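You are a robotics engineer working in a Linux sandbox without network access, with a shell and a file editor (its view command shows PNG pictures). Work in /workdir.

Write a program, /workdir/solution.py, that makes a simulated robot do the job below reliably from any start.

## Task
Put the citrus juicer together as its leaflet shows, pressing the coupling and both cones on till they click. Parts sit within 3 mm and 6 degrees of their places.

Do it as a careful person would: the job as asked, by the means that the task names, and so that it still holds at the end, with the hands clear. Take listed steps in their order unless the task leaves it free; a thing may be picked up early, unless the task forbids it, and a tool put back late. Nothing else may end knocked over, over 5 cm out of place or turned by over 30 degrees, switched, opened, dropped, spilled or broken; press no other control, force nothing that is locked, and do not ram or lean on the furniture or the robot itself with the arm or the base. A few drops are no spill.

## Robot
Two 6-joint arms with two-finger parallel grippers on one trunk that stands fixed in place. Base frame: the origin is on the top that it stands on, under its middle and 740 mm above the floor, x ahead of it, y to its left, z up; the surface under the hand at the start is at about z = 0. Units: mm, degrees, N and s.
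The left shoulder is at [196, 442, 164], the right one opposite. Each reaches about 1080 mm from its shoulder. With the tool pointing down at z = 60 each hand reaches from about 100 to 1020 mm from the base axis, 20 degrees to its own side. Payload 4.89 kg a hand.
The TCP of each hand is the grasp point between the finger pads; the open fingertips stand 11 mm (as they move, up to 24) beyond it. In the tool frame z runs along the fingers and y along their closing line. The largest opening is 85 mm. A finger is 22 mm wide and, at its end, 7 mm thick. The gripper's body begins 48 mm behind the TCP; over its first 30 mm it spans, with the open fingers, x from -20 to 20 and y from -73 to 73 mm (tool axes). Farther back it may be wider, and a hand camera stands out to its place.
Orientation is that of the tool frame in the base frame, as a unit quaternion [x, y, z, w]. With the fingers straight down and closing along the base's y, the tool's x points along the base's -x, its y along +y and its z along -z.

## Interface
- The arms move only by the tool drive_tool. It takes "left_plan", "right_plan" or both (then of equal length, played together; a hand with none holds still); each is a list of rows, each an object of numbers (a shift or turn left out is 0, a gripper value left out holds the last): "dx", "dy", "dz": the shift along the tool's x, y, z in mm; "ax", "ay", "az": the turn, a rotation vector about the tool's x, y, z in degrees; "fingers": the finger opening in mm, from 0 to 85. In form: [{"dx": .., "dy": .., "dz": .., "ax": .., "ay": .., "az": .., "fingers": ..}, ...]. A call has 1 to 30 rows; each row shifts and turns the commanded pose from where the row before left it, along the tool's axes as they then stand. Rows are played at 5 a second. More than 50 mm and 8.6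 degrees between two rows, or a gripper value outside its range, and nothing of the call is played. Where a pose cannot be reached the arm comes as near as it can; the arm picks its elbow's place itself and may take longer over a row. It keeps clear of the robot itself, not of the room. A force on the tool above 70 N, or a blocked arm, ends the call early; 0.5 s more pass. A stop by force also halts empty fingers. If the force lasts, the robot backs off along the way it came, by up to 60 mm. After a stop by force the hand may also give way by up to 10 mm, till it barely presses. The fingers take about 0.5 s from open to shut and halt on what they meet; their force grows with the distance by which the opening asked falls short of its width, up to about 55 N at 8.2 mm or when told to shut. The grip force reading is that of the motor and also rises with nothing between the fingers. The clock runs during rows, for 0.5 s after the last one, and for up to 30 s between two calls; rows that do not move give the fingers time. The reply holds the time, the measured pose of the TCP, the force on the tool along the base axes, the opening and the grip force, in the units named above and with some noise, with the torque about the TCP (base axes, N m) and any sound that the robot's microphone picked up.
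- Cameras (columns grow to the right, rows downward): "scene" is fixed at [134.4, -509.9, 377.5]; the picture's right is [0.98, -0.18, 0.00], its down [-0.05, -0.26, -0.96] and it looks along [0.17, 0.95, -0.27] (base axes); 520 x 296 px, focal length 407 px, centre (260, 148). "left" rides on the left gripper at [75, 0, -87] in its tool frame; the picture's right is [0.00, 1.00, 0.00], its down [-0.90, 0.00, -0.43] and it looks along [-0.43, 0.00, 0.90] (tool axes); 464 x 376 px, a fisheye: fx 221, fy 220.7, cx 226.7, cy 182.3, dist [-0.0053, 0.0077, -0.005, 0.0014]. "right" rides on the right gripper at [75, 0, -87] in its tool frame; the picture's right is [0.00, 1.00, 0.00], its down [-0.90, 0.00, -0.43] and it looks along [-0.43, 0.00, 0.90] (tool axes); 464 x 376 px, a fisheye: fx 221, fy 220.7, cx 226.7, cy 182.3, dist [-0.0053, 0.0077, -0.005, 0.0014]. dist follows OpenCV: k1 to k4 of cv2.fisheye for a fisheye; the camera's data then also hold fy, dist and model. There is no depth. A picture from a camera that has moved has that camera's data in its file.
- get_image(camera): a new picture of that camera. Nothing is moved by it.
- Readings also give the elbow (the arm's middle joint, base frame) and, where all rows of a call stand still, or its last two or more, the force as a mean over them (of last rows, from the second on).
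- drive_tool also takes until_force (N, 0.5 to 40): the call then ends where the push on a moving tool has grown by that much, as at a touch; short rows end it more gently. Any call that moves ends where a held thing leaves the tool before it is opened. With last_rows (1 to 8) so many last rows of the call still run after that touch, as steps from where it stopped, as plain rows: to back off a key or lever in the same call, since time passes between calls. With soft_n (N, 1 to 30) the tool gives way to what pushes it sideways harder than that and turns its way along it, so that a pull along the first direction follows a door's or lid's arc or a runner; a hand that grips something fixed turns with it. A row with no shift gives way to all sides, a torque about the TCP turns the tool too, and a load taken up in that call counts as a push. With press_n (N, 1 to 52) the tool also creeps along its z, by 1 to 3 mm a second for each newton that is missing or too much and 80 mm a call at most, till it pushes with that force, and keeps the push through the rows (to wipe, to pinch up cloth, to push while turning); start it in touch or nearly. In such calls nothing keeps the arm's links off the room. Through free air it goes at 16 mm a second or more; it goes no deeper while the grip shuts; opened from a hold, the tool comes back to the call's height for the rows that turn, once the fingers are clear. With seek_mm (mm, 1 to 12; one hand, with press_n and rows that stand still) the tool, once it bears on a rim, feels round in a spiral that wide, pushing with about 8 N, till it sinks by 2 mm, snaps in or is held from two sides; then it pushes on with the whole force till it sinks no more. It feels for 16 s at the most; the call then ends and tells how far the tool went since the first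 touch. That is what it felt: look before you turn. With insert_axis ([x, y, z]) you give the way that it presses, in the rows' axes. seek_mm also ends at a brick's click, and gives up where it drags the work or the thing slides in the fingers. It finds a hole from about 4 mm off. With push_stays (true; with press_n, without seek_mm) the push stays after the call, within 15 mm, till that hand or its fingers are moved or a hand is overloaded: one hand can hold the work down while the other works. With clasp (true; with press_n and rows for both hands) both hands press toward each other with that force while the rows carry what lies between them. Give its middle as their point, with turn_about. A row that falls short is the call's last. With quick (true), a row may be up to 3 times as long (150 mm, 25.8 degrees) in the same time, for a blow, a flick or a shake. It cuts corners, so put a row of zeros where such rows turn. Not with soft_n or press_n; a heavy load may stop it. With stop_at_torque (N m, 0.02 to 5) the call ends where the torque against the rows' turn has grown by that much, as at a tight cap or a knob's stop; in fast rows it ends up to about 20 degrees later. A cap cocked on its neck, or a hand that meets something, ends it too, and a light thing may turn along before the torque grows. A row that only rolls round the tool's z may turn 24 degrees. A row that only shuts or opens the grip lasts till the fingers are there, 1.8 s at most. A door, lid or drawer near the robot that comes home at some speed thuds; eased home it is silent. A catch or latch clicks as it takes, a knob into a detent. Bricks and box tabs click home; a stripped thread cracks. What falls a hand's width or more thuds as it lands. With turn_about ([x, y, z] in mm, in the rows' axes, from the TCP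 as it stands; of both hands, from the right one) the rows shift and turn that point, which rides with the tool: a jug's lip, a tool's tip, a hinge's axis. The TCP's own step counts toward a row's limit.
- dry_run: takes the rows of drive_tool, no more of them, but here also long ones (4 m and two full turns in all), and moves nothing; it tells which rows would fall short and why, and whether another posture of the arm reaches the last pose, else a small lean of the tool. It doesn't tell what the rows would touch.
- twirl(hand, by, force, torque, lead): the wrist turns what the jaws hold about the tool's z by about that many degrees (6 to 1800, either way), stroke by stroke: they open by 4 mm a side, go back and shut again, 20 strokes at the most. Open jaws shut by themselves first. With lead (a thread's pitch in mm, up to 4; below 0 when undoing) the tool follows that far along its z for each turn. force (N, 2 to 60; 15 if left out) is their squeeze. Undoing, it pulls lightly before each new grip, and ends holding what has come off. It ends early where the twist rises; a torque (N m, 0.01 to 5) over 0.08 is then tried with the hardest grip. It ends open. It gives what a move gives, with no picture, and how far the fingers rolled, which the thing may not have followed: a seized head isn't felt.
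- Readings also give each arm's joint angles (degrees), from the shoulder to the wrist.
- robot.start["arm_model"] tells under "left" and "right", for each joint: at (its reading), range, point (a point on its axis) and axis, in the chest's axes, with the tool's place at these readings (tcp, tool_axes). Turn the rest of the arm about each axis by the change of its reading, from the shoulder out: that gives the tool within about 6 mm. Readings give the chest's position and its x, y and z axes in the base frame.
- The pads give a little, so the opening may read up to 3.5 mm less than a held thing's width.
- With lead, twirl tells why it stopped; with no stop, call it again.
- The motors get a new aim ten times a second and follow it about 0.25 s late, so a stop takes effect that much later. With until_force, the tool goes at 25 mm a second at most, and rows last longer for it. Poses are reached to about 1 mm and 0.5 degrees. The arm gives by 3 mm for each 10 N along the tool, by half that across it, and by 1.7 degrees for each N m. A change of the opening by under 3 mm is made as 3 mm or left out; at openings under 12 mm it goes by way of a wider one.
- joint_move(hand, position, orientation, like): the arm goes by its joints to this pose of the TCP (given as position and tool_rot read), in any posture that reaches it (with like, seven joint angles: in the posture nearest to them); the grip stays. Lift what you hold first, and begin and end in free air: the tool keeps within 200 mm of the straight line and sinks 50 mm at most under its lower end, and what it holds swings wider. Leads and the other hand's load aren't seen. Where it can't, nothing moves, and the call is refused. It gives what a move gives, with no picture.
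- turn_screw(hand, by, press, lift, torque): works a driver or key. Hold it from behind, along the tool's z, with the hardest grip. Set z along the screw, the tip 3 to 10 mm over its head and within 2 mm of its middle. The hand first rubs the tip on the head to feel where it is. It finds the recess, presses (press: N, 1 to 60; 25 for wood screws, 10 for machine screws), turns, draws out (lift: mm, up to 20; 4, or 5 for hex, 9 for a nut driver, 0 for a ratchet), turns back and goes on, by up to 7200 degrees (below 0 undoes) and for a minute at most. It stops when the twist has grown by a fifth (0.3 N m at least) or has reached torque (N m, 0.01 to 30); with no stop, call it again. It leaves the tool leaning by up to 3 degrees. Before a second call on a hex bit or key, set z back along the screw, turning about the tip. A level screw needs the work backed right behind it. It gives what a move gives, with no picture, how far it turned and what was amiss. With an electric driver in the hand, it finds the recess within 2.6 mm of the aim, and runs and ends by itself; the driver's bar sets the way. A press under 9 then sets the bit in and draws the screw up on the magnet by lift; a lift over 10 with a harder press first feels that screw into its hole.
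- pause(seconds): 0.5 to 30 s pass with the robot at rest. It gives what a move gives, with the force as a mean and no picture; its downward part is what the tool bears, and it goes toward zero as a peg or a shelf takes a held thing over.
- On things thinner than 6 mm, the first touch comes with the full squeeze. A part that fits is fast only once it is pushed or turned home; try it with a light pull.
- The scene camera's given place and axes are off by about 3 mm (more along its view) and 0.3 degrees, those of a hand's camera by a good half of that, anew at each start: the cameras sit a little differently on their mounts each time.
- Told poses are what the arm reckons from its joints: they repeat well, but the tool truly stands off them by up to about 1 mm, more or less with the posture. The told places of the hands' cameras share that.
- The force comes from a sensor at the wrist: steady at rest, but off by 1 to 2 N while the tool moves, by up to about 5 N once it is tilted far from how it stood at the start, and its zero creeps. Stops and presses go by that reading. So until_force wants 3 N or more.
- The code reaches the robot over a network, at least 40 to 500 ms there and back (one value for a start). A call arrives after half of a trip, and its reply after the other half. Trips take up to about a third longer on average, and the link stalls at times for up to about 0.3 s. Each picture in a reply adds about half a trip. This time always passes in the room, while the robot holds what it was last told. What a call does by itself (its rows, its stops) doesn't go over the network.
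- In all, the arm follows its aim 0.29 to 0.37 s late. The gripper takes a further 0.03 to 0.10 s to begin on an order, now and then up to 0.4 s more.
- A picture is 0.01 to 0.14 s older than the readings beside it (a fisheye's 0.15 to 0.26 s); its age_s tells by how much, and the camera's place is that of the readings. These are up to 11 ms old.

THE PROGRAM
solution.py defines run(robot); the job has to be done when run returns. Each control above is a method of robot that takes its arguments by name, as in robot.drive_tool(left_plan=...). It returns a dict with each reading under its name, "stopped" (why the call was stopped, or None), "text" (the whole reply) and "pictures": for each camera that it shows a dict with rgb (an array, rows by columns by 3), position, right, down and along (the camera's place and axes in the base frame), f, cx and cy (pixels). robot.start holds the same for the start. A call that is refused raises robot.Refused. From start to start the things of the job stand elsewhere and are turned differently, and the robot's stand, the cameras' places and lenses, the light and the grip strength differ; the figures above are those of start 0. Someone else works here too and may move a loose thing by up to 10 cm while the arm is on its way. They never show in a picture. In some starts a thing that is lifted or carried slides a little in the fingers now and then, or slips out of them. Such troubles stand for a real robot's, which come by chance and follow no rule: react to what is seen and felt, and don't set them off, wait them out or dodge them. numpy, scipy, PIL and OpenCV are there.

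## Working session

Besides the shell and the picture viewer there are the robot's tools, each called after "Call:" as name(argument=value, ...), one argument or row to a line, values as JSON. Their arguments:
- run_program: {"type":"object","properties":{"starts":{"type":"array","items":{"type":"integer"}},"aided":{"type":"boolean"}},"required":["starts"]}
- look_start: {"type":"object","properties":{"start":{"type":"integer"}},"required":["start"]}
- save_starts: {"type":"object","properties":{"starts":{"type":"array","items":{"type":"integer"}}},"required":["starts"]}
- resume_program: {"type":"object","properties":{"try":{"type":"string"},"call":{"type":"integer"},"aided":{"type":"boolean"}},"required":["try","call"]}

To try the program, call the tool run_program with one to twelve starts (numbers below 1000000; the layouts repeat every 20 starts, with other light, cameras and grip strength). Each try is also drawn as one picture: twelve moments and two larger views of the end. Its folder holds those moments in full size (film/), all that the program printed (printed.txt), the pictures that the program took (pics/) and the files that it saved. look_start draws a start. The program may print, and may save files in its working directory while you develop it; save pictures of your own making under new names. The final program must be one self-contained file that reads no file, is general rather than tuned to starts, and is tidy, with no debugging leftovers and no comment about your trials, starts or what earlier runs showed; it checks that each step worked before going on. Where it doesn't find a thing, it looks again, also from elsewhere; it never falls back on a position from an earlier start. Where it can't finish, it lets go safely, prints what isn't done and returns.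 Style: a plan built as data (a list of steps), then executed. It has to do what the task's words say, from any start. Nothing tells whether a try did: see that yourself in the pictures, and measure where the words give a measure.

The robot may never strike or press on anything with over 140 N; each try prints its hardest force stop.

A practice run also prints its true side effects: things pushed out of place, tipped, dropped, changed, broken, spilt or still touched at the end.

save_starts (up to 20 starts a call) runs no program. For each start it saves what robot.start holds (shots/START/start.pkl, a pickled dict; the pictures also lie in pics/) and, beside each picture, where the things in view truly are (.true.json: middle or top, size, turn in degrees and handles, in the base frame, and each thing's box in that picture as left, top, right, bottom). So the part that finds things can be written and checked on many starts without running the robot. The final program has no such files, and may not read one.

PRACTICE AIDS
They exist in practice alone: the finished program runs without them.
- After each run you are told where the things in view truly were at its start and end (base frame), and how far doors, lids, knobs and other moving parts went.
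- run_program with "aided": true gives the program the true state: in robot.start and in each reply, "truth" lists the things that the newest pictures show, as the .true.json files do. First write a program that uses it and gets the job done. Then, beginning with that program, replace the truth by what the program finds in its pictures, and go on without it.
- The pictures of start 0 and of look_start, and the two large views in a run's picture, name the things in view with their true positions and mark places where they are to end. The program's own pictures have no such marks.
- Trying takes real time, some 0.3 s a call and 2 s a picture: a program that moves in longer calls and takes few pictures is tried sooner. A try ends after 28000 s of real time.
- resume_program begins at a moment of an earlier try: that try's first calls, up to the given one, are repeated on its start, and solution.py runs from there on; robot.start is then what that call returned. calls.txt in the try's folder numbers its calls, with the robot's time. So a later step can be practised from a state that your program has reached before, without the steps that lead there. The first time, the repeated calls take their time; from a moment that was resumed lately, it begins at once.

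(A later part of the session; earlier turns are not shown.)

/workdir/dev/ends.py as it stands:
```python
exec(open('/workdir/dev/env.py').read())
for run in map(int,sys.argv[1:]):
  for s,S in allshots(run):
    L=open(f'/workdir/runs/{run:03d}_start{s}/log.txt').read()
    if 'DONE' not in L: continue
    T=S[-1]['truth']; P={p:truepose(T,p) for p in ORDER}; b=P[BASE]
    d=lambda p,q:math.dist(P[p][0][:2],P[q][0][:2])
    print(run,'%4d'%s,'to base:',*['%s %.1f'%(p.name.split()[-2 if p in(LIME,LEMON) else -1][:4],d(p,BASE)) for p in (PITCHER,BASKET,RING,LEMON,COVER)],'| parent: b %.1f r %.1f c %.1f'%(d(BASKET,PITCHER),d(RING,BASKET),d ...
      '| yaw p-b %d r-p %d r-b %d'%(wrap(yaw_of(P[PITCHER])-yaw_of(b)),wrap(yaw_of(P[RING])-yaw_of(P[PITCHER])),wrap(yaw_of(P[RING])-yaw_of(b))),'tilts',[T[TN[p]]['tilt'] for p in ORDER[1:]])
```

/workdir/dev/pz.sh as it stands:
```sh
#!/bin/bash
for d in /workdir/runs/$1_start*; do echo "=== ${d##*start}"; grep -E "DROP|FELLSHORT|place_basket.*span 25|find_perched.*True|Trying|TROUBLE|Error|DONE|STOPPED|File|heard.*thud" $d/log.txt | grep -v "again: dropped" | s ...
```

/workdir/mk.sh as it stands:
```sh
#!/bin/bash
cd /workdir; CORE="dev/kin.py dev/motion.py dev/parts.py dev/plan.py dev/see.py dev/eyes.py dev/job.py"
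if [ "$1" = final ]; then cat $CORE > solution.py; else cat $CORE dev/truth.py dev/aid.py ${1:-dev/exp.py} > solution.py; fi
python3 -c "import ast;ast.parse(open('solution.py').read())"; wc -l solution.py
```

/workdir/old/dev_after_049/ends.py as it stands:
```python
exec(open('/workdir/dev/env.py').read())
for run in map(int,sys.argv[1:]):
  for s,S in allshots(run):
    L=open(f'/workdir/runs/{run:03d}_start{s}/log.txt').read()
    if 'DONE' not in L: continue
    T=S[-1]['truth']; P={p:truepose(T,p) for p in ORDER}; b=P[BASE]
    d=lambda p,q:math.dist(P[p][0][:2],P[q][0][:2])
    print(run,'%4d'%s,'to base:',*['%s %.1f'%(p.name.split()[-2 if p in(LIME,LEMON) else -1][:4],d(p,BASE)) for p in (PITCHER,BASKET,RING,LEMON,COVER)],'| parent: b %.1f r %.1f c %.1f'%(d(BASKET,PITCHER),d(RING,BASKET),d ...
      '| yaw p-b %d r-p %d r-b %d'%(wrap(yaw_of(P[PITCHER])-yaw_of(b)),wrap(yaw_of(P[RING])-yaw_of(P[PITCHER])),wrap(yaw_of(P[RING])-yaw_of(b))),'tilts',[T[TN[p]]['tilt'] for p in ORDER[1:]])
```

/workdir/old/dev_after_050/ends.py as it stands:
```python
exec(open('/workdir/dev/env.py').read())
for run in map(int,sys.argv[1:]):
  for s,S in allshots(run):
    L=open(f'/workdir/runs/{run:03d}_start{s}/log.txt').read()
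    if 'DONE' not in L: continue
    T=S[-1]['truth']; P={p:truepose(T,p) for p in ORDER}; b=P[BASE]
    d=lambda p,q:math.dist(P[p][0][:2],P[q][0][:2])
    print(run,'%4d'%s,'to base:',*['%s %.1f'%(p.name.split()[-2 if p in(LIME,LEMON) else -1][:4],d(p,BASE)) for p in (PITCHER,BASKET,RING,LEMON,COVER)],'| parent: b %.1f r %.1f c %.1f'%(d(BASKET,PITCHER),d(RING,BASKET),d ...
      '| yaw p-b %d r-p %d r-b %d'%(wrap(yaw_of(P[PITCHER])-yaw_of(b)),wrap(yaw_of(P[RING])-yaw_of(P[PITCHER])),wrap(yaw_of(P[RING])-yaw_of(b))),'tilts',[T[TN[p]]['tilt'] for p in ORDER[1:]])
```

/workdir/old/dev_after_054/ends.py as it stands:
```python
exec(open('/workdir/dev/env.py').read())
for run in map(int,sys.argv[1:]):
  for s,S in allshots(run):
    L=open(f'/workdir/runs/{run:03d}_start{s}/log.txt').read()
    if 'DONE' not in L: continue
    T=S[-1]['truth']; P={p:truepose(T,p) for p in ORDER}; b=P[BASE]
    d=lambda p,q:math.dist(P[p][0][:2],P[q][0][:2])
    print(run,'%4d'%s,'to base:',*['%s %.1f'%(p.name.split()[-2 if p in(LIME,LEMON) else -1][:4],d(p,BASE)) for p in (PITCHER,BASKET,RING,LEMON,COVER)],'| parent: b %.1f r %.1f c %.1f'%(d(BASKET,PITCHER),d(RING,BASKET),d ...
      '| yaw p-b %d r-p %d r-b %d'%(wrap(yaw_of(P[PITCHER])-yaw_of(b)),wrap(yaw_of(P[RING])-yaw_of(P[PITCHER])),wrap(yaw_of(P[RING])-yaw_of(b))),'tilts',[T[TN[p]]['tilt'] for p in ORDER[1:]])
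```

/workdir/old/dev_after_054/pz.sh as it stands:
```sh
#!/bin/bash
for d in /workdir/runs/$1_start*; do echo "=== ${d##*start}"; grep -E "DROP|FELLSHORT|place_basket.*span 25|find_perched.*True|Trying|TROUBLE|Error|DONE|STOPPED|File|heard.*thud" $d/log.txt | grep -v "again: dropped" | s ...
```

Call:
run_program(
  starts=[463,469,470,472,473,474,475,477,478,479,483,489],
  aided=true,
)

```text
start 463: the program ran to its end; ended at 847 s after 585 calls; force stops 0; side effects: none; picture: runs/058_start463/film.png
truly, at the start (base frame, mm): juicer motor base middle [215.0, 355.0, 37.0], turned 177.0 degrees; drive spindle middle [198.0, 486.0, 31.0], turned -117.0 degrees; juice pitcher middle [429.0, 668.0, 30.0], turned -79.0 degrees; pulp basket middle [211.0, 176.0, 13.0], turned -133.0 degrees; pulp control ring middle [381.0, 51.0, 12.0], turned -102.0 degrees; dust cover middle [176.0, 638.0, 32.0], turned 98.0 degrees; drive coupling middle [343.0, 304.0, 11.0], turned 33.0 degrees; lime cone middle [476.0, 489.0, 17.0], turned 37.0 degrees; lemon cone middle [361.0, 457.0, 23.0], turned 101.0 degrees; brass thumb nut middle [326.0, -125.0, 8.0], turned -90.0 degrees; brass thumb nut middle [271.0, -125.0, 8.0], turned -90.0 degrees; stand post middle [276.0, -197.0, 51.0], turned -90.0 degrees; glass vase middle [361.0, -255.0, 50.0], turned -90.0 degrees; glass vase middle [441.0, -255.0, 50.0], turned -90.0 degrees; stand post middle [276.0, -253.0, 51.0], turned -90.0 degrees; post holder middle [276.0, -225.0, 10.0], turned -90.0 degrees
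truly, at the end (base frame, mm): juicer motor base middle [215.0, 355.0, 37.0], turned 177.0 degrees; drive spindle middle [215.0, 356.0, 103.0], turned -117.0 degrees; juice pitcher middle [206.0, 357.0, 92.0], turned 178.0 degrees; pulp basket middle [215.0, 357.0, 119.0], turned -76.0 degrees; pulp control ring middle [215.0, 356.0, 121.0], turned 178.0 degrees; dust cover middle [214.0, 357.0, 157.0], turned 98.0 degrees; lime cone middle [215.0, 356.0, 133.0], turned 97.0 degrees; lemon cone middle [215.0, 357.0, 142.0], turned 83.0 degrees; spindle holder middle [198.0, 486.0, 9.0], turned -117.0 degrees

start 469: the program ran to its end; ended at 667 s after 465 calls; force stops 0; side effects: none; picture: runs/058_start469/film.png
truly, at the start (base frame, mm): juicer motor base middle [355.0, 537.0, 37.0], turned 37.0 degrees; drive spindle middle [304.0, 688.0, 31.0], turned -105.0 degrees; juice pitcher middle [124.0, 799.0, 30.0], turned 176.0 degrees; pulp basket middle [418.0, 356.0, 13.0], turned -91.0 degrees; pulp control ring middle [410.0, 214.0, 12.0], turned 8.0 degrees; dust cover middle [416.0, 923.0, 32.0], turned -156.0 degrees; drive coupling middle [216.0, 364.0, 11.0], turned -118.0 degrees; lime cone middle [227.0, 443.0, 17.0], turned -28.0 degrees; lemon cone middle [207.0, 618.0, 23.0], turned -160.0 degrees; glass vase middle [441.0, -55.0, 50.0], turned -90.0 degrees; glass vase middle [361.0, -55.0, 50.0], turned -90.0 degrees; glass vase middle [494.0, -130.0, 50.0], turned -90.0 degrees; brass thumb nut middle [326.0, 75.0, 8.0], turned -90.0 degrees; stand post middle [276.0, 3.0, 51.0], turned -90.0 degrees; stand post middle [276.0, -53.0, 51.0], turned -90.0 degrees; brass thumb nut middle [271.0, 75.0, 8.0],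 turned -90.0 degrees
truly, at the end (base frame, mm): juicer motor base middle [355.0, 537.0, 37.0], turned 37.0 degrees; juice pitcher middle [363.0, 543.0, 92.0], turned 38.0 degrees; pulp basket middle [356.0, 537.0, 119.0], turned -91.0 degrees; pulp control ring middle [356.0, 537.0, 121.0], turned 37.0 degrees; dust cover middle [356.0, 538.0, 157.0], turned -156.0 degrees; lemon cone middle [355.0, 537.0, 142.0], turned -160.0 degrees; spindle holder middle [304.0, 688.0, 9.0], turned -105.0 degrees; citrus juicer leaflet middle [638.0, 543.0, 133.0], turned -90.0 degrees

start 470: the program ran to its end; ended at 760 s after 467 calls; force stops 0; side effects: none; picture: runs/058_start470/film.png
truly, at the start (base frame, mm): juicer motor base middle [395.0, 120.0, 37.0], turned 77.0 degrees; drive spindle middle [242.0, 199.0, 31.0], turned -91.0 degrees; juice pitcher middle [432.0, 272.0, 30.0], turned -1.0 degrees; pulp basket middle [435.0, -71.0, 13.0], turned 89.0 degrees; pulp control ring middle [451.0, -234.0, 12.0], turned 105.0 degrees; dust cover middle [461.0, 427.0, 32.0], turned 179.0 degrees; drive coupling middle [238.0, -104.0, 11.0], turned 171.0 degrees; lime cone middle [506.0, 80.0, 17.0], turned 95.0 degrees; lemon cone middle [275.0, 49.0, 23.0], turned 97.0 degrees; citrus juicer leaflet middle [640.0, 100.0, 133.0], turned -90.0 degrees; spindle holder middle [242.0, 199.0, 9.0], turned -91.0 degrees
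truly, at the end (base frame, mm): juicer motor base middle [395.0, 120.0, 37.0], turned 77.0 degrees; juice pitcher middle [397.0, 129.0, 92.0], turned 76.0 degrees; pulp basket middle [395.0, 121.0, 119.0], turned 90.0 degrees; pulp control ring middle [395.0, 121.0, 121.0], turned 76.0 degrees; dust cover middle [394.0, 121.0, 157.0], turned 179.0 degrees; lemon cone middle [395.0, 120.0, 142.0], turned 156.0 degrees; spindle holder middle [242.0, 199.0, 9.0], turned -91.0 degrees; citrus juicer leaflet middle [640.0, 100.0, 133.0], turned -90.0 degrees

start 472: the program ran to its end; ended at 632 s after 453 calls; force stops 0; side effects: none; picture: runs/058_start472/film.png
truly, at the start (base frame, mm): juicer motor base middle [344.0, 52.0, 37.0], turned -55.0 degrees; drive spindle middle [316.0, 193.0, 31.0], turned -106.0 degrees; juice pitcher middle [456.0, 275.0, 30.0], turned 0.0 degrees; pulp basket middle [561.0, -189.0, 13.0], turned -87.0 degrees; pulp control ring middle [267.0, -250.0, 12.0], turned 81.0 degrees; dust cover middle [264.0, 388.0, 32.0], turned -62.0 degrees; drive coupling middle [280.0, 268.0, 11.0], turned 10.0 degrees; lime cone middle [493.0, 41.0, 17.0], turned 92.0 degrees; lemon cone middle [224.0, 191.0, 23.0], turned -112.0 degrees; citrus juicer leaflet middle [644.0, 112.0, 133.0], turned -91.0 degrees; spindle holder middle [316.0, 193.0, 9.0], turned -106.0 degrees
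truly, at the end (base frame, mm): juicer motor base middle [304.0, -27.0, 37.0], turned -58.0 degrees; juice pitcher middle [309.0, -35.0, 92.0], turned -59.0 degrees; pulp basket middle [304.0, -27.0, 119.0], turned -86.0 degrees; pulp control ring middle [304.0, -28.0, 121.0], turned -58.0 degrees; dust cover middle [305.0, -27.0, 157.0], turned -62.0 degrees; lemon cone middle [304.0, -27.0, 142.0], turned -111.0 degrees; spindle holder middle [316.0, 193.0, 9.0], turned -106.0 degrees; citrus juicer leaflet middle [644.0, 112.0, 133.0], turned -91.0 degrees; brass thumb nut middle [326.0, -425.0, 8.0], turned -90.0 degrees; brass thumb nut middle [271.0, -425.0, 8.0], turned -90.0 degrees

start 473: the program ran to its end; ended at 717 s after 469 calls; force stops 0; side effects: none; picture: runs/058_start473/film.png
truly, at the start (base frame, mm): juicer motor base middle [410.0, 100.0, 37.0], turned 78.0 degrees; drive spindle middle [263.0, 168.0, 31.0], turned -77.0 degrees; juice pitcher middle [409.0, 310.0, 30.0], turned 8.0 degrees; pulp basket middle [452.0, -113.0, 13.0], turned -87.0 degrees; pulp control ring middle [233.0, -225.0, 12.0], turned 55.0 degrees; dust cover middle [581.0, 425.0, 32.0], turned 174.0 degrees; drive coupling middle [298.0, -27.0, 11.0], turned 138.0 degrees; lime cone middle [227.0, -58.0, 17.0], turned 89.0 degrees; lemon cone middle [214.0, 58.0, 23.0], turned 63.0 degrees; citrus juicer leaflet middle [640.0, 100.0, 133.0], turned -90.0 degrees; spindle holder middle [263.0, 168.0, 9.0], turned -77.0 degrees
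truly, at the end (base frame, mm): juicer motor base middle [410.0, 100.0, 37.0], turned 78.0 degrees; juice pitcher middle [412.0, 110.0, 92.0], turned 77.0 degrees; pulp basket middle [411.0, 100.0, 119.0], turned -84.0 degrees; pulp control ring middle [411.0, 100.0, 121.0], turned 78.0 degrees; dust cover middle [411.0, 100.0, 157.0], turned 176.0 degrees; lemon cone middle [410.0, 100.0, 142.0], turned 90.0 degrees; citrus juicer leaflet middle [640.0, 100.0, 133.0], turned -90.0 degrees; spindle holder middle [263.0, 168.0, 9.0], turned -77.0 degrees

start 474: the program ran to its end; ended at 679 s after 460 calls; force stops 0; side effects: none; picture: runs/058_start474/film.png
truly, at the start (base frame, mm): juicer motor base middle [410.0, 485.0, 37.0], turned 53.0 degrees; drive spindle middle [277.0, 487.0, 31.0], turned -91.0 degrees; juice pitcher middle [408.0, 679.0, 30.0], turned 11.0 degrees; pulp basket middle [432.0, 277.0, 13.0], turned -176.0 degrees; pulp control ring middle [245.0, 201.0, 12.0], turned -53.0 degrees; dust cover middle [415.0, 837.0, 32.0], turned 77.0 degrees; drive coupling middle [412.0, 156.0, 11.0], turned -141.0 degrees; lime cone middle [259.0, 311.0, 17.0], turned 21.0 degrees; lemon cone middle [289.0, 827.0, 23.0], turned 133.0 degrees; brass thumb nut middle [326.0, -25.0, 8.0], turned -90.0 degrees; glass vase middle [441.0, -155.0, 50.0], turned -90.0 degrees; brass thumb nut middle [271.0, -25.0, 8.0], turned -90.0 degrees; stand post middle [276.0, -97.0, 51.0], turned -90.0 degrees; glass vase middle [361.0, -155.0, 50.0], turned -90.0 degrees; stand post middle [276.0, -153.0, 51.0], turned -90.0 degrees; post holder middle [276.0, -125.0, 10.0], turned -90.0 degrees
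truly, at the end (base frame, mm): juicer motor base middle [410.0, 485.0, 37.0], turned 53.0 degrees; juice pitcher middle [415.0, 492.0, 92.0], turned 54.0 degrees; pulp basket middle [411.0, 484.0, 119.0], turned -176.0 degrees; pulp control ring middle [411.0, 485.0, 121.0], turned 55.0 degrees; dust cover middle [410.0, 484.0, 157.0], turned 81.0 degrees; lemon cone middle [410.0, 485.0, 142.0], turned 140.0 degrees; citrus juicer leaflet middle [646.0, 494.0, 133.0], turned -92.0 degrees; spindle holder middle [277.0, 487.0, 9.0], turned -91.0 degrees

start 475: the program ran to its end; ended at 675 s after 461 calls; force stops 0; side effects: none; picture: runs/058_start475/film.png
truly, at the start (base frame, mm): juicer motor base middle [354.0, 190.0, 37.0], turned -95.0 degrees; drive spindle middle [310.0, 314.0, 31.0], turned -92.0 degrees; juice pitcher middle [416.0, 432.0, 30.0], turned 96.0 degrees; pulp basket middle [383.0, -45.0, 13.0], turned 175.0 degrees; pulp control ring middle [145.0, 44.0, 12.0], turned 25.0 degrees; dust cover middle [223.0, 527.0, 32.0], turned -22.0 degrees; drive coupling middle [257.0, 187.0, 11.0], turned 63.0 degrees; lime cone middle [485.0, 84.0, 17.0], turned 73.0 degrees; lemon cone middle [480.0, 286.0, 23.0], turned -59.0 degrees; citrus juicer leaflet middle [643.0, 174.0, 133.0], turned -91.0 degrees; spindle holder middle [310.0, 314.0, 9.0], turned -92.0 degrees
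truly, at the end (base frame, mm): juicer motor base middle [355.0, 123.0, 37.0], turned -95.0 degrees; juice pitcher middle [354.0, 113.0, 92.0], turned -96.0 degrees; pulp basket middle [354.0, 123.0, 119.0], turned 174.0 degrees; pulp control ring middle [354.0, 123.0, 121.0], turned -96.0 degrees; dust cover middle [354.0, 123.0, 157.0], turned -22.0 degrees; lemon cone middle [355.0, 123.0, 142.0], turned -43.0 degrees; citrus juicer leaflet middle [643.0, 174.0, 133.0], turned -91.0 degrees; spindle holder middle [310.0, 314.0, 9.0], turned -92.0 degrees; brass thumb nut middle [326.0, -325.0, 8.0], turned -90.0 degrees

start 477: the program ran to its end; ended at 740 s after 561 calls; force stops 0; side effects: none; picture: runs/058_start477/film.png
truly, at the start (base frame, mm): juicer motor base middle [408.0, 391.0, 37.0], turned 45.0 degrees; drive spindle middle [274.0, 549.0, 31.0], turned -87.0 degrees; juice pitcher middle [438.0, 620.0, 30.0], turned 5.0 degrees; pulp basket middle [449.0, 212.0, 13.0], turned -75.0 degrees; pulp control ring middle [265.0, 116.0, 12.0], turned -163.0 degrees; dust cover middle [136.0, 600.0, 32.0], turned 14.0 degrees; drive coupling middle [174.0, 366.0, 11.0], turned -150.0 degrees; lime cone middle [198.0, 243.0, 17.0], turned -19.0 degrees; lemon cone middle [276.0, 366.0, 23.0], turned 88.0 degrees; spindle holder middle [274.0, 549.0, 9.0], turned -87.0 degrees; brass thumb nut middle [326.0, -125.0, 8.0], turned -90.0 degrees; citrus juicer leaflet middle [640.0, 400.0, 133.0], turned -90.0 degrees; brass thumb nut middle [271.0, -125.0, 8.0], turned -90.0 degrees; stand post middle [276.0, -197.0, 51.0], turned -90.0 degrees; glass vase middle [441.0, -255.0, 50.0], turned -90.0 degrees
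truly, at the end (base frame, mm): juicer motor base middle [408.0, 391.0, 37.0], turned 45.0 degrees; juice pitcher middle [414.0, 397.0, 92.0], turned 44.0 degrees; pulp basket middle [408.0, 391.0, 119.0], turned -75.0 degrees; pulp control ring middle [409.0, 391.0, 121.0], turned 44.0 degrees; dust cover middle [409.0, 391.0, 157.0], turned 13.0 degrees; lemon cone middle [407.0, 392.0, 142.0], turned 88.0 degrees; citrus juicer leaflet middle [640.0, 400.0, 133.0], turned -90.0 degrees; spindle holder middle [274.0, 549.0, 9.0], turned -87.0 degrees

start 478: the program ran to its end; ended at 679 s after 487 calls; force stops 0; side effects: none; picture: runs/058_start478/film.png
truly, at the start (base frame, mm): juicer motor base middle [162.0, 151.0, 37.0], turned -25.0 degrees; drive spindle middle [332.0, 275.0, 31.0], turned -115.0 degrees; juice pitcher middle [406.0, 153.0, 30.0], turned -5.0 degrees; pulp basket middle [438.0, -63.0, 13.0], turned -167.0 degrees; pulp control ring middle [284.0, -114.0, 12.0], turned -114.0 degrees; dust cover middle [481.0, 385.0, 32.0], turned 178.0 degrees; drive coupling middle [162.0, 3.0, 11.0], turned -3.0 degrees; lime cone middle [263.0, 10.0, 17.0], turned -82.0 degrees; lemon cone middle [206.0, 299.0, 23.0], turned -174.0 degrees; citrus juicer leaflet middle [635.0, 74.0, 133.0], turned -88.0 degrees; spindle holder middle [332.0, 275.0, 9.0], turned -115.0 degrees
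truly, at the end (base frame, mm): juicer motor base middle [162.0, 151.0, 37.0], turned -25.0 degrees; drive spindle middle [162.0, 152.0, 103.0], turned -136.0 degrees; juice pitcher middle [171.0, 148.0, 92.0], turned -25.0 degrees; pulp basket middle [163.0, 152.0, 119.0], turned -167.0 degrees; pulp control ring middle [163.0, 153.0, 121.0], turned -24.0 degrees; dust cover middle [162.0, 152.0, 157.0], turned 178.0 degrees; drive coupling middle [162.0, 151.0, 77.0], turned 163.0 degrees; lime cone middle [162.0, 152.0, 133.0], turned -84.0 degrees; lemon cone middle [162.0, 152.0, 142.0], turned 171.0 degrees; spindle holder middle [332.0, 275.0, 9.0], turned -115.0 degrees

start 479: the program ran to its end; ended at 608 s after 480 calls; force stops 0; side effects: none; picture: runs/058_start479/film.png
truly, at the start (base frame, mm): juicer motor base middle [333.0, 503.0, 37.0], turned -85.0 degrees; drive spindle middle [143.0, 577.0, 31.0], turned -72.0 degrees; juice pitcher middle [356.0, 668.0, 30.0], turned -179.0 degrees; pulp basket middle [267.0, 267.0, 13.0], turned -101.0 degrees; pulp control ring middle [255.0, 106.0, 12.0], turned -120.0 degrees; dust cover middle [335.0, 863.0, 32.0], turned 103.0 degrees; drive coupling middle [463.0, 540.0, 11.0], turned 136.0 degrees; lime cone middle [228.0, 447.0, 17.0], turned 80.0 degrees; lemon cone middle [192.0, 721.0, 23.0], turned -6.0 degrees; brass thumb nut middle [276.0, -25.0, 8.0], turned -90.0 degrees; glass vase middle [391.0, -155.0, 50.0], turned -90.0 degrees; stand post middle [226.0, -97.0, 51.0], turned -90.0 degrees; glass vase middle [311.0, -155.0, 50.0], turned -90.0 degrees; brass thumb nut middle [221.0, -25.0, 8.0], turned -90.0 degrees; stand post middle [226.0,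 -153.0, 51.0], turned -90.0 degrees; post holder middle [226.0, -125.0, 10.0], turned -90.0 degrees
truly, at the end (base frame, mm): juicer motor base middle [333.0, 503.0, 37.0], turned -85.0 degrees; juice pitcher middle [333.0, 494.0, 92.0], turned -84.0 degrees; pulp basket middle [332.0, 503.0, 119.0], turned -102.0 degrees; pulp control ring middle [333.0, 503.0, 121.0], turned -85.0 degrees; dust cover middle [333.0, 504.0, 157.0], turned 103.0 degrees; lemon cone middle [333.0, 503.0, 142.0], turned 9.0 degrees; citrus juicer leaflet middle [598.0, 434.0, 133.0], turned -91.0 degrees; spindle holder middle [143.0, 577.0, 9.0], turned -72.0 degrees

start 483: the program ran to its end; ended at 748 s after 481 calls; force stops 0; side effects: none; picture: runs/058_start483/film.png
truly, at the start (base frame, mm): juicer motor base middle [215.0, 355.0, 37.0], turned 177.0 degrees; drive spindle middle [198.0, 486.0, 31.0], turned -117.0 degrees; juice pitcher middle [429.0, 668.0, 30.0], turned -79.0 degrees; pulp basket middle [211.0, 176.0, 13.0], turned -133.0 degrees; pulp control ring middle [381.0, 51.0, 12.0], turned -102.0 degrees; dust cover middle [176.0, 638.0, 32.0], turned 98.0 degrees; drive coupling middle [343.0, 304.0, 11.0], turned 33.0 degrees; lime cone middle [476.0, 489.0, 17.0], turned 37.0 degrees; lemon cone middle [361.0, 457.0, 23.0], turned 101.0 degrees; brass thumb nut middle [326.0, -125.0, 8.0], turned -90.0 degrees; brass thumb nut middle [271.0, -125.0, 8.0], turned -90.0 degrees; stand post middle [276.0, -197.0, 51.0], turned -90.0 degrees; spindle holder middle [198.0, 486.0, 9.0], turned -117.0 degrees; glass vase middle [361.0, -255.0, 50.0], turned -90.0 degrees; glass vase middle [441.0, -255.0, 50.0], turned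 -90.0 degrees; stand post middle [276.0, -253.0, 51.0], turned -90.0 degrees
truly, at the end (base frame, mm): juicer motor base middle [215.0, 355.0, 37.0], turned 177.0 degrees; drive spindle middle [215.0, 355.0, 103.0], turned -118.0 degrees; juice pitcher middle [206.0, 355.0, 92.0], turned 178.0 degrees; pulp basket middle [215.0, 356.0, 119.0], turned -7.0 degrees; pulp control ring middle [215.0, 355.0, 121.0], turned 179.0 degrees; dust cover middle [215.0, 355.0, 157.0], turned 98.0 degrees; lime cone middle [215.0, 355.0, 133.0], turned 96.0 degrees; lemon cone middle [215.0, 355.0, 142.0], turned -170.0 degrees; spindle holder middle [198.0, 486.0, 9.0], turned -117.0 degrees; brass thumb nut middle [271.0, -125.0, 8.0], turned -90.0 degrees

start 489: the program ran to its end; ended at 904 s after 565 calls; force stops 0; side effects: none; picture: runs/058_start489/film.png
truly, at the start (base frame, mm): juicer motor base middle [355.0, 537.0, 37.0], turned 37.0 degrees; drive spindle middle [304.0, 688.0, 31.0], turned -105.0 degrees; juice pitcher middle [124.0, 799.0, 30.0], turned 176.0 degrees; pulp basket middle [418.0, 356.0, 13.0], turned -91.0 degrees; pulp control ring middle [410.0, 214.0, 12.0], turned 8.0 degrees; dust cover middle [416.0, 923.0, 32.0], turned -156.0 degrees; drive coupling middle [216.0, 364.0, 11.0], turned -118.0 degrees; lime cone middle [227.0, 443.0, 17.0], turned -28.0 degrees; lemon cone middle [207.0, 618.0, 23.0], turned -160.0 degrees; glass vase middle [441.0, -55.0, 50.0], turned -90.0 degrees; glass vase middle [361.0, -55.0, 50.0], turned -90.0 degrees; brass thumb nut middle [326.0, 75.0, 8.0], turned -90.0 degrees; stand post middle [276.0, 3.0, 51.0], turned -90.0 degrees; glass vase middle [494.0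, -130.0, 50.0], turned -90.0 degrees; stand post middle [276.0, -53.0, 51.0], turned -90.0 degrees; brass thumb nut middle [271.0, 75.0, 8.0], turned -90.0 degrees
truly, at the end (base frame, mm): juicer motor base middle [355.0, 536.0, 37.0], turned 37.0 degrees; juice pitcher middle [362.0, 542.0, 92.0], turned 38.0 degrees; pulp basket middle [355.0, 537.0, 119.0], turned -91.0 degrees; pulp control ring middle [355.0, 537.0, 121.0], turned 38.0 degrees; dust cover middle [354.0, 537.0, 157.0], turned -156.0 degrees; lemon cone middle [355.0, 537.0, 142.0], turned -161.0 degrees; citrus juicer leaflet middle [638.0, 543.0, 133.0], turned -90.0 degrees; spindle holder middle [304.0, 688.0, 9.0], turned -105.0 degrees
```

```bash
cd /workdir && dev/pz.sh 058 8 | sed -E 's/STOPPED stopped in row [0-9]+ //; s/; the commanded pose.*//' | grep -v "didn't get through"; python3 dev/ends.py 58 | cut -c1-140; for d in runs/058_*; do echo -n "${d##*start}:$(grep -c 'heard.*snap' $d/log.txt) "; done; echo; cat runs/058_start463/printed.txt | tail -5
```

```text
=== 463
 366 (right hand): the held thing left the tool
 431 place_basket True span 25 n 3 tilt 0 at [211. 176. 13.] TRUE [212.0, 175.0, 13.0] 0
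DONE
=== 469
DONE
=== 470
! the ring has moved.
DONE
=== 472
DONE
=== 473
DONE
=== 474
 512 heard thud
 512 (left hand): the held thing left the tool
DONE
=== 475
 574 (left hand): the held thing left the tool
DONE
=== 477
DONE
=== 478
DONE
=== 479
DONE
=== 483
DONE
=== 489
! the coupling didn't go in.
DONE
58  463 to base: pitc 1.7 bask 2.0 ring 1.0 lemo 2.0 cove 2.2 | parent: b 0.5 r 1.0 c 1.0 | yaw p-b 1 r-p 0 r-b 1 tilts [0, 1, 0, 0, 0, 1, 1
58  469 to base: pitc 0.6 bask 1.0 ring 1.0 lemo 0.0 cove 1.4 | parent: b 0.5 r 0.0 c 1.0 | yaw p-b 1 r-p -1 r-b 0 tilts [0, 0, 0, 0, 0, 0, 
58  470 to base: pitc 0.3 bask 1.0 ring 1.0 lemo 0.0 cove 1.4 | parent: b 1.2 r 0.0 c 1.0 | yaw p-b -1 r-p 0 r-b -1 tilts [0, 0, 0, 0, 0, 0,
58  472 to base: pitc 0.2 bask 0.0 ring 1.0 lemo 0.0 cove 1.0 | parent: b 0.2 r 1.0 c 1.0 | yaw p-b -1 r-p 1 r-b 0 tilts [0, 0, 0, 0, 0, 0, 
58  473 to base: pitc 0.8 bask 1.0 ring 1.0 lemo 0.0 cove 1.0 | parent: b 1.4 r 0.0 c 0.0 | yaw p-b -1 r-p 1 r-b 0 tilts [0, 1, 0, 0, 0, 0, 
58  474 to base: pitc 0.8 bask 1.4 ring 1.0 lemo 0.0 cove 1.0 | parent: b 1.6 r 1.0 c 1.0 | yaw p-b 1 r-p 1 r-b 2 tilts [0, 0, 0, 0, 0, 0, 0
58  475 to base: pitc 0.7 bask 1.0 ring 1.0 lemo 0.0 cove 1.0 | parent: b 1.2 r 0.0 c 0.0 | yaw p-b -1 r-p 0 r-b -1 tilts [0, 0, 0, 0, 0, 0,
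58  477 to base: pitc 0.9 bask 0.0 ring 1.0 lemo 1.4 cove 1.0 | parent: b 0.9 r 1.0 c 1.0 | yaw p-b -1 r-p 0 r-b -1 tilts [0, 0, 0, 0, 0, 0,
58  478 to base: pitc 1.1 bask 1.4 ring 2.2 lemo 1.0 cove 1.0 | parent: b 0.5 r 1.0 c 1.0 | yaw p-b 0 r-p 1 r-b 1 tilts [0, 0, 0, 0, 0, 0, 0
58  479 to base: pitc 1.0 bask 1.0 ring 0.0 lemo 0.0 cove 1.0 | parent: b 0.3 r 1.0 c 1.4 | yaw p-b 1 r-p -1 r-b 0 tilts [0, 1, 0, 0, 0, 1, 
58  483 to base: pitc 0.5 bask 1.0 ring 0.0 lemo 0.0 cove 0.0 | parent: b 1.4 r 1.0 c 1.0 | yaw p-b 1 r-p 1 r-b 2 tilts [0, 0, 0, 0, 0, 0, 0
58  489 to base: pitc 0.5 bask 1.0 ring 1.0 lemo 1.0 cove 1.4 | parent: b 0.9 r 0.0 c 1.0 | yaw p-b 1 r-p 0 r-b 1 tilts [0, 1, 0, 0, 0, 1, 1
463:3 469:3 470:3 472:3 473:3 474:3 475:3 477:3 478:3 479:3 483:3 489:3 
```

```bash
cd /workdir && for x in 058_start475:574 058_start474:512 057_start467:588; do grep -n -B5 -A7 "^ ${x#*:} STOPPED" runs/${x%:*}/log.txt | cut -d- -f2- | cut -c1-125 | sed -E 's/ +/ /g'; echo; done; grep -B12 -A3 "didn't go in" runs/058_start489/log.txt | cut -c1-125| sed -E 's/ +/ /g'
```

```text
 229 . [360.5 522.1 109. ] [0.4 0.6 3.2] 22.0
 232 . [365.2 523.7 108.9] [-0.1 0.9 2.6] 22.0
 234 . [360.7 526.2 109. ] [0.2 0.1 2.7] 22.0
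 236 . [363. 520.7 108.9] [0.1 0.5 3.9] 22.0
 239 . [364.6 526.2 108.9] [ 0.6 -0.2 3.2] 22.0
 241 . [359.3 523.7 109. ] [-0.4 0.6 3.3] 22.0
 244 . [365.1 521.8 109. ] [-0.1 -0.2 3.3] 22.0
 246 . [362. 526.4 108.9] [-0.5 0.9 4.1] 22.0
 248 . [361.5 521.2 109.1] [0.1 0.4 5.2] 22.0
 251 . [365.9 525.2 108.6] [-0.5 -0.2 4.1] 22.0
 253 . [360.2 525.6 108.9] [ 0. -0.3 4.6] 22.0
 256 . [364.2 520.9 108.9] [-0.5 0. 4.5] 22.0
Trying again: the drive coupling didn't go in.
 257 put_back drive coupling
 259 grip r 0 -> 22.0 [364.2 521. 136.8] [ 0.3 0.9 -0.5]
 259 set_down drive coupling
```

```bash
cd /workdir && for x in 058_start475:574 058_start474:512 057_start467:588; do grep -B4 -A6 -E "^ ?${x#*:} +STOPPED" runs/${x%:*}/log.txt | cut -c1-125 | sed -E 's/ +/ /g'; echo; done; sed -n '/^  6[0-9] /,/^ 33[0-9] /p' runs/058_start489/log.txt | grep -v -E " look |^ *[0-9]+ +\. " | cut -c1-125| sed -E 's/ +/ /g' | head -50
```

```text
 572 . [355.3 122.1 183.1] [ 0.1 0.1 14.1] 17.1
 573 . [355.4 121.6 182.8] [-0.2 0.1 18.9] 17.7
 573 heard snap
 574 . [355. 121.1 181.6] [-0.7 1.1 19.9] 17.7
 574 STOPPED stopped in row 2 (left hand): the held thing left the tool; the commanded pose is now the measured one
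 576 . [355.5 121.4 185.1] [0.2 0.4 2. ] 15.7
 578 grip l 26 -> 25.5 [355.5 121.4 185.1] [ 0.5 -0.1 -0.1]
 579 check_seat lemon cone
 585 look 49 l [354. 125. 319.]
 585 track lemon cone True 0.83 at [353.7 122.8 142. ] yaw 15 ERR [-1.3 -1.2 0. ] yaw 58 tilt 0
 585 align juice pitcher

 505 look 46 l [249. 762. 157.]
 505 track lemon cone True 0.78 at [288.2 827.1 23. ] yaw 0 ERR [-0.8 0.1 0. ] yaw -133 tilt 0
 511 grip l 0 -> 54.4 [287.4 827.4 22.3] [-0.3 0.6 1.6]
 512 heard thud
 512 STOPPED stopped in row 3 (left hand): the held thing left the tool; the commanded pose is now the measured one
Trying again: the left arm didn't get through.
 514 put_back lemon cone
 516 grip l 0 -> 0.0 [288.2 827.7 132.7] [0.4 1.2 0.2]
 518 grip l 64 -> 64.0 [288.2 827.7 132.7] [0. 1. 0.2]
 520 retrieve lemon cone
 520 search lemon cone

 586 . [140.5 150.5 182.7] [-0.2 1.6 29.2] 17.6
 587 . [140.9 150.6 182.5] [-0.7 1.2 31.3] 17.6
 587 heard snap
 588 . [140.8 151. 181.6] [ 0.1 1.8 33.1] 17.6
 588 STOPPED stopped in row 4 (right hand): the held thing left the tool; the commanded pose is now the measured one
 590 . [140.5 150.8 184.2] [-0.6 -0.5 2.1] 16.3
 592 grip r 26 -> 26.4 [140.5 150.8 184.3] [-0.9 -0.2 0. ]
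 593 check_seat lemon cone
 600 look 51 r [155. 156. 313.]
 600 track lemon cone True 0.83 at [139.4 145.7 142. ] yaw 0 ERR [-1.6 -0.3 0. ] yaw 117 tilt 1
 600 align juice pitcher

 63 track motor base True 0.29 at [353. 535. 37.] yaw 37 ERR [-2. -2. -0.] yaw -0 tilt 0
 63 orient motor base None at [353. 535. 37.] yaw 37 ERR [-2. -2. -0.] yaw -0 tilt 0
 68 track motor base True 0.32 at [353. 535. 37.] yaw 39 ERR [-2. -2. -0.] yaw 2 tilt 0
 72 track motor base True 0.41 at [353. 535. 37.] yaw 37 ERR [-2. -2. -0.] yaw 0 tilt 0
 72 orient_anew motor base at [353. 535. 37.] yaw 38 ERR [-2. -2. -0.] yaw 1 tilt 0
 72 fit drive coupling
 72 pick drive coupling
 78 read_coupling [0.72, 0.36, 0.56] True at [214. 362.4 11. ] yaw -117 lying ERR [-2. -1.6 0. ] yaw 1 tilt 91
 78 orient drive coupling None at [214. 362.4 11. ] yaw -117 lying ERR [-2. -1.6 0. ] yaw 1 tilt 91
 78 choose right seat lean 45 w 22
 81 grip r 36.0 -> 35.7 [203.2 402.8 88. ] [-0.5 0.5 0.8]
 92 track drive coupling True 0.76 at [214. 362.4 11. ] yaw -117 lying ERR [-2. -1.6 0. ] yaw 1 tilt 91
 96 track drive coupling True 0.66 at [214. 362.4 11. ] yaw -117 lying ERR [-2. -1.6 0. ] yaw 1 tilt 91
 103 grip r 0 -> 22.0 [206.6 348.2 26.1] [ 0.5 0.4 -0.7]
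 106 insert drive coupling
 113 track motor base True 0.69 at [354.9 536.6 37. ] yaw 38 ERR [-0.1 -0.4 -0. ] yaw 1 tilt 0
 124 push 
 133 sink short 11.8
 133 tap_about 
 196 push 
 204 sink short 13.5
 215 push 
 222 sink short 12.6
Trying again: the drive coupling didn't go in.
 257 put_back drive coupling
 259 grip r 0 -> 22.0 [364.2 521. 136.8] [ 0.3 0.9 -0.5]
 259 set_down drive coupling
 278 grip r 30 -> 30.4 [267.6 256.2 26. ] [ 0.7 1.1 -0.4]
 280 pick drive coupling
 284 read_coupling [0.76, 0.56, 0.44] True at [260. 270. 11.] yaw -60 lying ERR [-1. -4. 0.] yaw -88 tilt 90
 284 orient drive coupling None at [260. 270. 11.] yaw -60 lying ERR [-1. -4. 0.] yaw -88 tilt 90
 284 choose left seat lean 45 w 22
 287 grip l 36.0 -> 36.1 [282.6 137.8 562.9] [0.4 0. 0. ]
 300 track drive coupling True 0.77 at [260. 274. 11.] yaw -59 lying ERR [-1. 0. 0.] yaw -87 tilt 90
 304 track drive coupling True 0.73 at [260.3 273.8 11. ] yaw -61 lying ERR [-0.7 -0.2 0. ] yaw -89 tilt 90
 311 grip l 0 -> 22.0 [268. 259.8 25. ] [ 0.5 -0.5 0.9]
 314 insert drive coupling
 322 track motor base True 0.41 at [354.9 536.6 37. ] yaw 38 ERR [-0.1 1.6 -0. ] yaw 1 tilt 0
```

```bash
cd /workdir && ./mk.sh final && cp solution.py old/solution_059.py && awk 'length>120{print FILENAME": "FNR}' solution.py; python3 - <<'E'
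import ast,re,collections
src=open('/workdir/solution.py').read(); t=ast.parse(src)
names=[n.name for n in ast.walk(t) if isinstance(n,(ast.FunctionDef,ast.ClassDef))]
for n in t.body:
    if isinstance(n,ast.Assign):
        for x in ast.walk(n.targets[0]):
            if isinstance(x,ast.Name): names.append(x.id)
    if isinstance(n,(ast.Import,ast.ImportFrom)): names+= [(a.asname or a.name).split('.')[0] for a in n.names]
print([n for n in set(names) if len(re.findall(r'\b'+n+r'\b',src))<2])
print(re.findall(r'truth|open\(|pickle|start \d+|run \d+|TODO|debug',src))
E
sed -n 1,40p solution.py; python3 -m pyflakes solution.py 2>&1 | head
```

```text
2201 solution.py
[]
[]
"""Puts the citrus juicer together as its leaflet shows.

The job is the list PLAN at the end of this file. The hand cameras find the parts by matching their outlines; each
part is carried on a path that keeps clear of everything known, felt into its seat, pressed till it clicks where it
has to, and looked at again. A part that slips, falls or has been moved is sought anew.

Lengths are in mm, angles in degrees and forces in N. A pose is a pair of a position and a rotation matrix, in the
base frame unless said otherwise; most functions also take stacks of poses.
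"""

import copy
import functools
import itertools
import math
from dataclasses import dataclass
from typing import NamedTuple

import cv2
import numpy as np
from scipy import ndimage
from scipy.sparse.csgraph import shortest_path
from scipy.spatial.transform import Rotation

# ---- Geometry and the arms -------------------------------------------------------------------------------------------

UP = np.array([0.0, 0.0, 1.0])
DOWN = np.diag([-1.0, 1.0, -1.0])
HANDS = ("left", "right")


def turn(vector):
    return Rotation.from_rotvec(vector, degrees=True).as_matrix()


def turn_of(matrix):
    return Rotation.from_matrix(matrix).as_rotvec(degrees=True)


def rz(angle):
    return turn([0.0, 0.0, angle])
python3.13: No module named pyflakes
```

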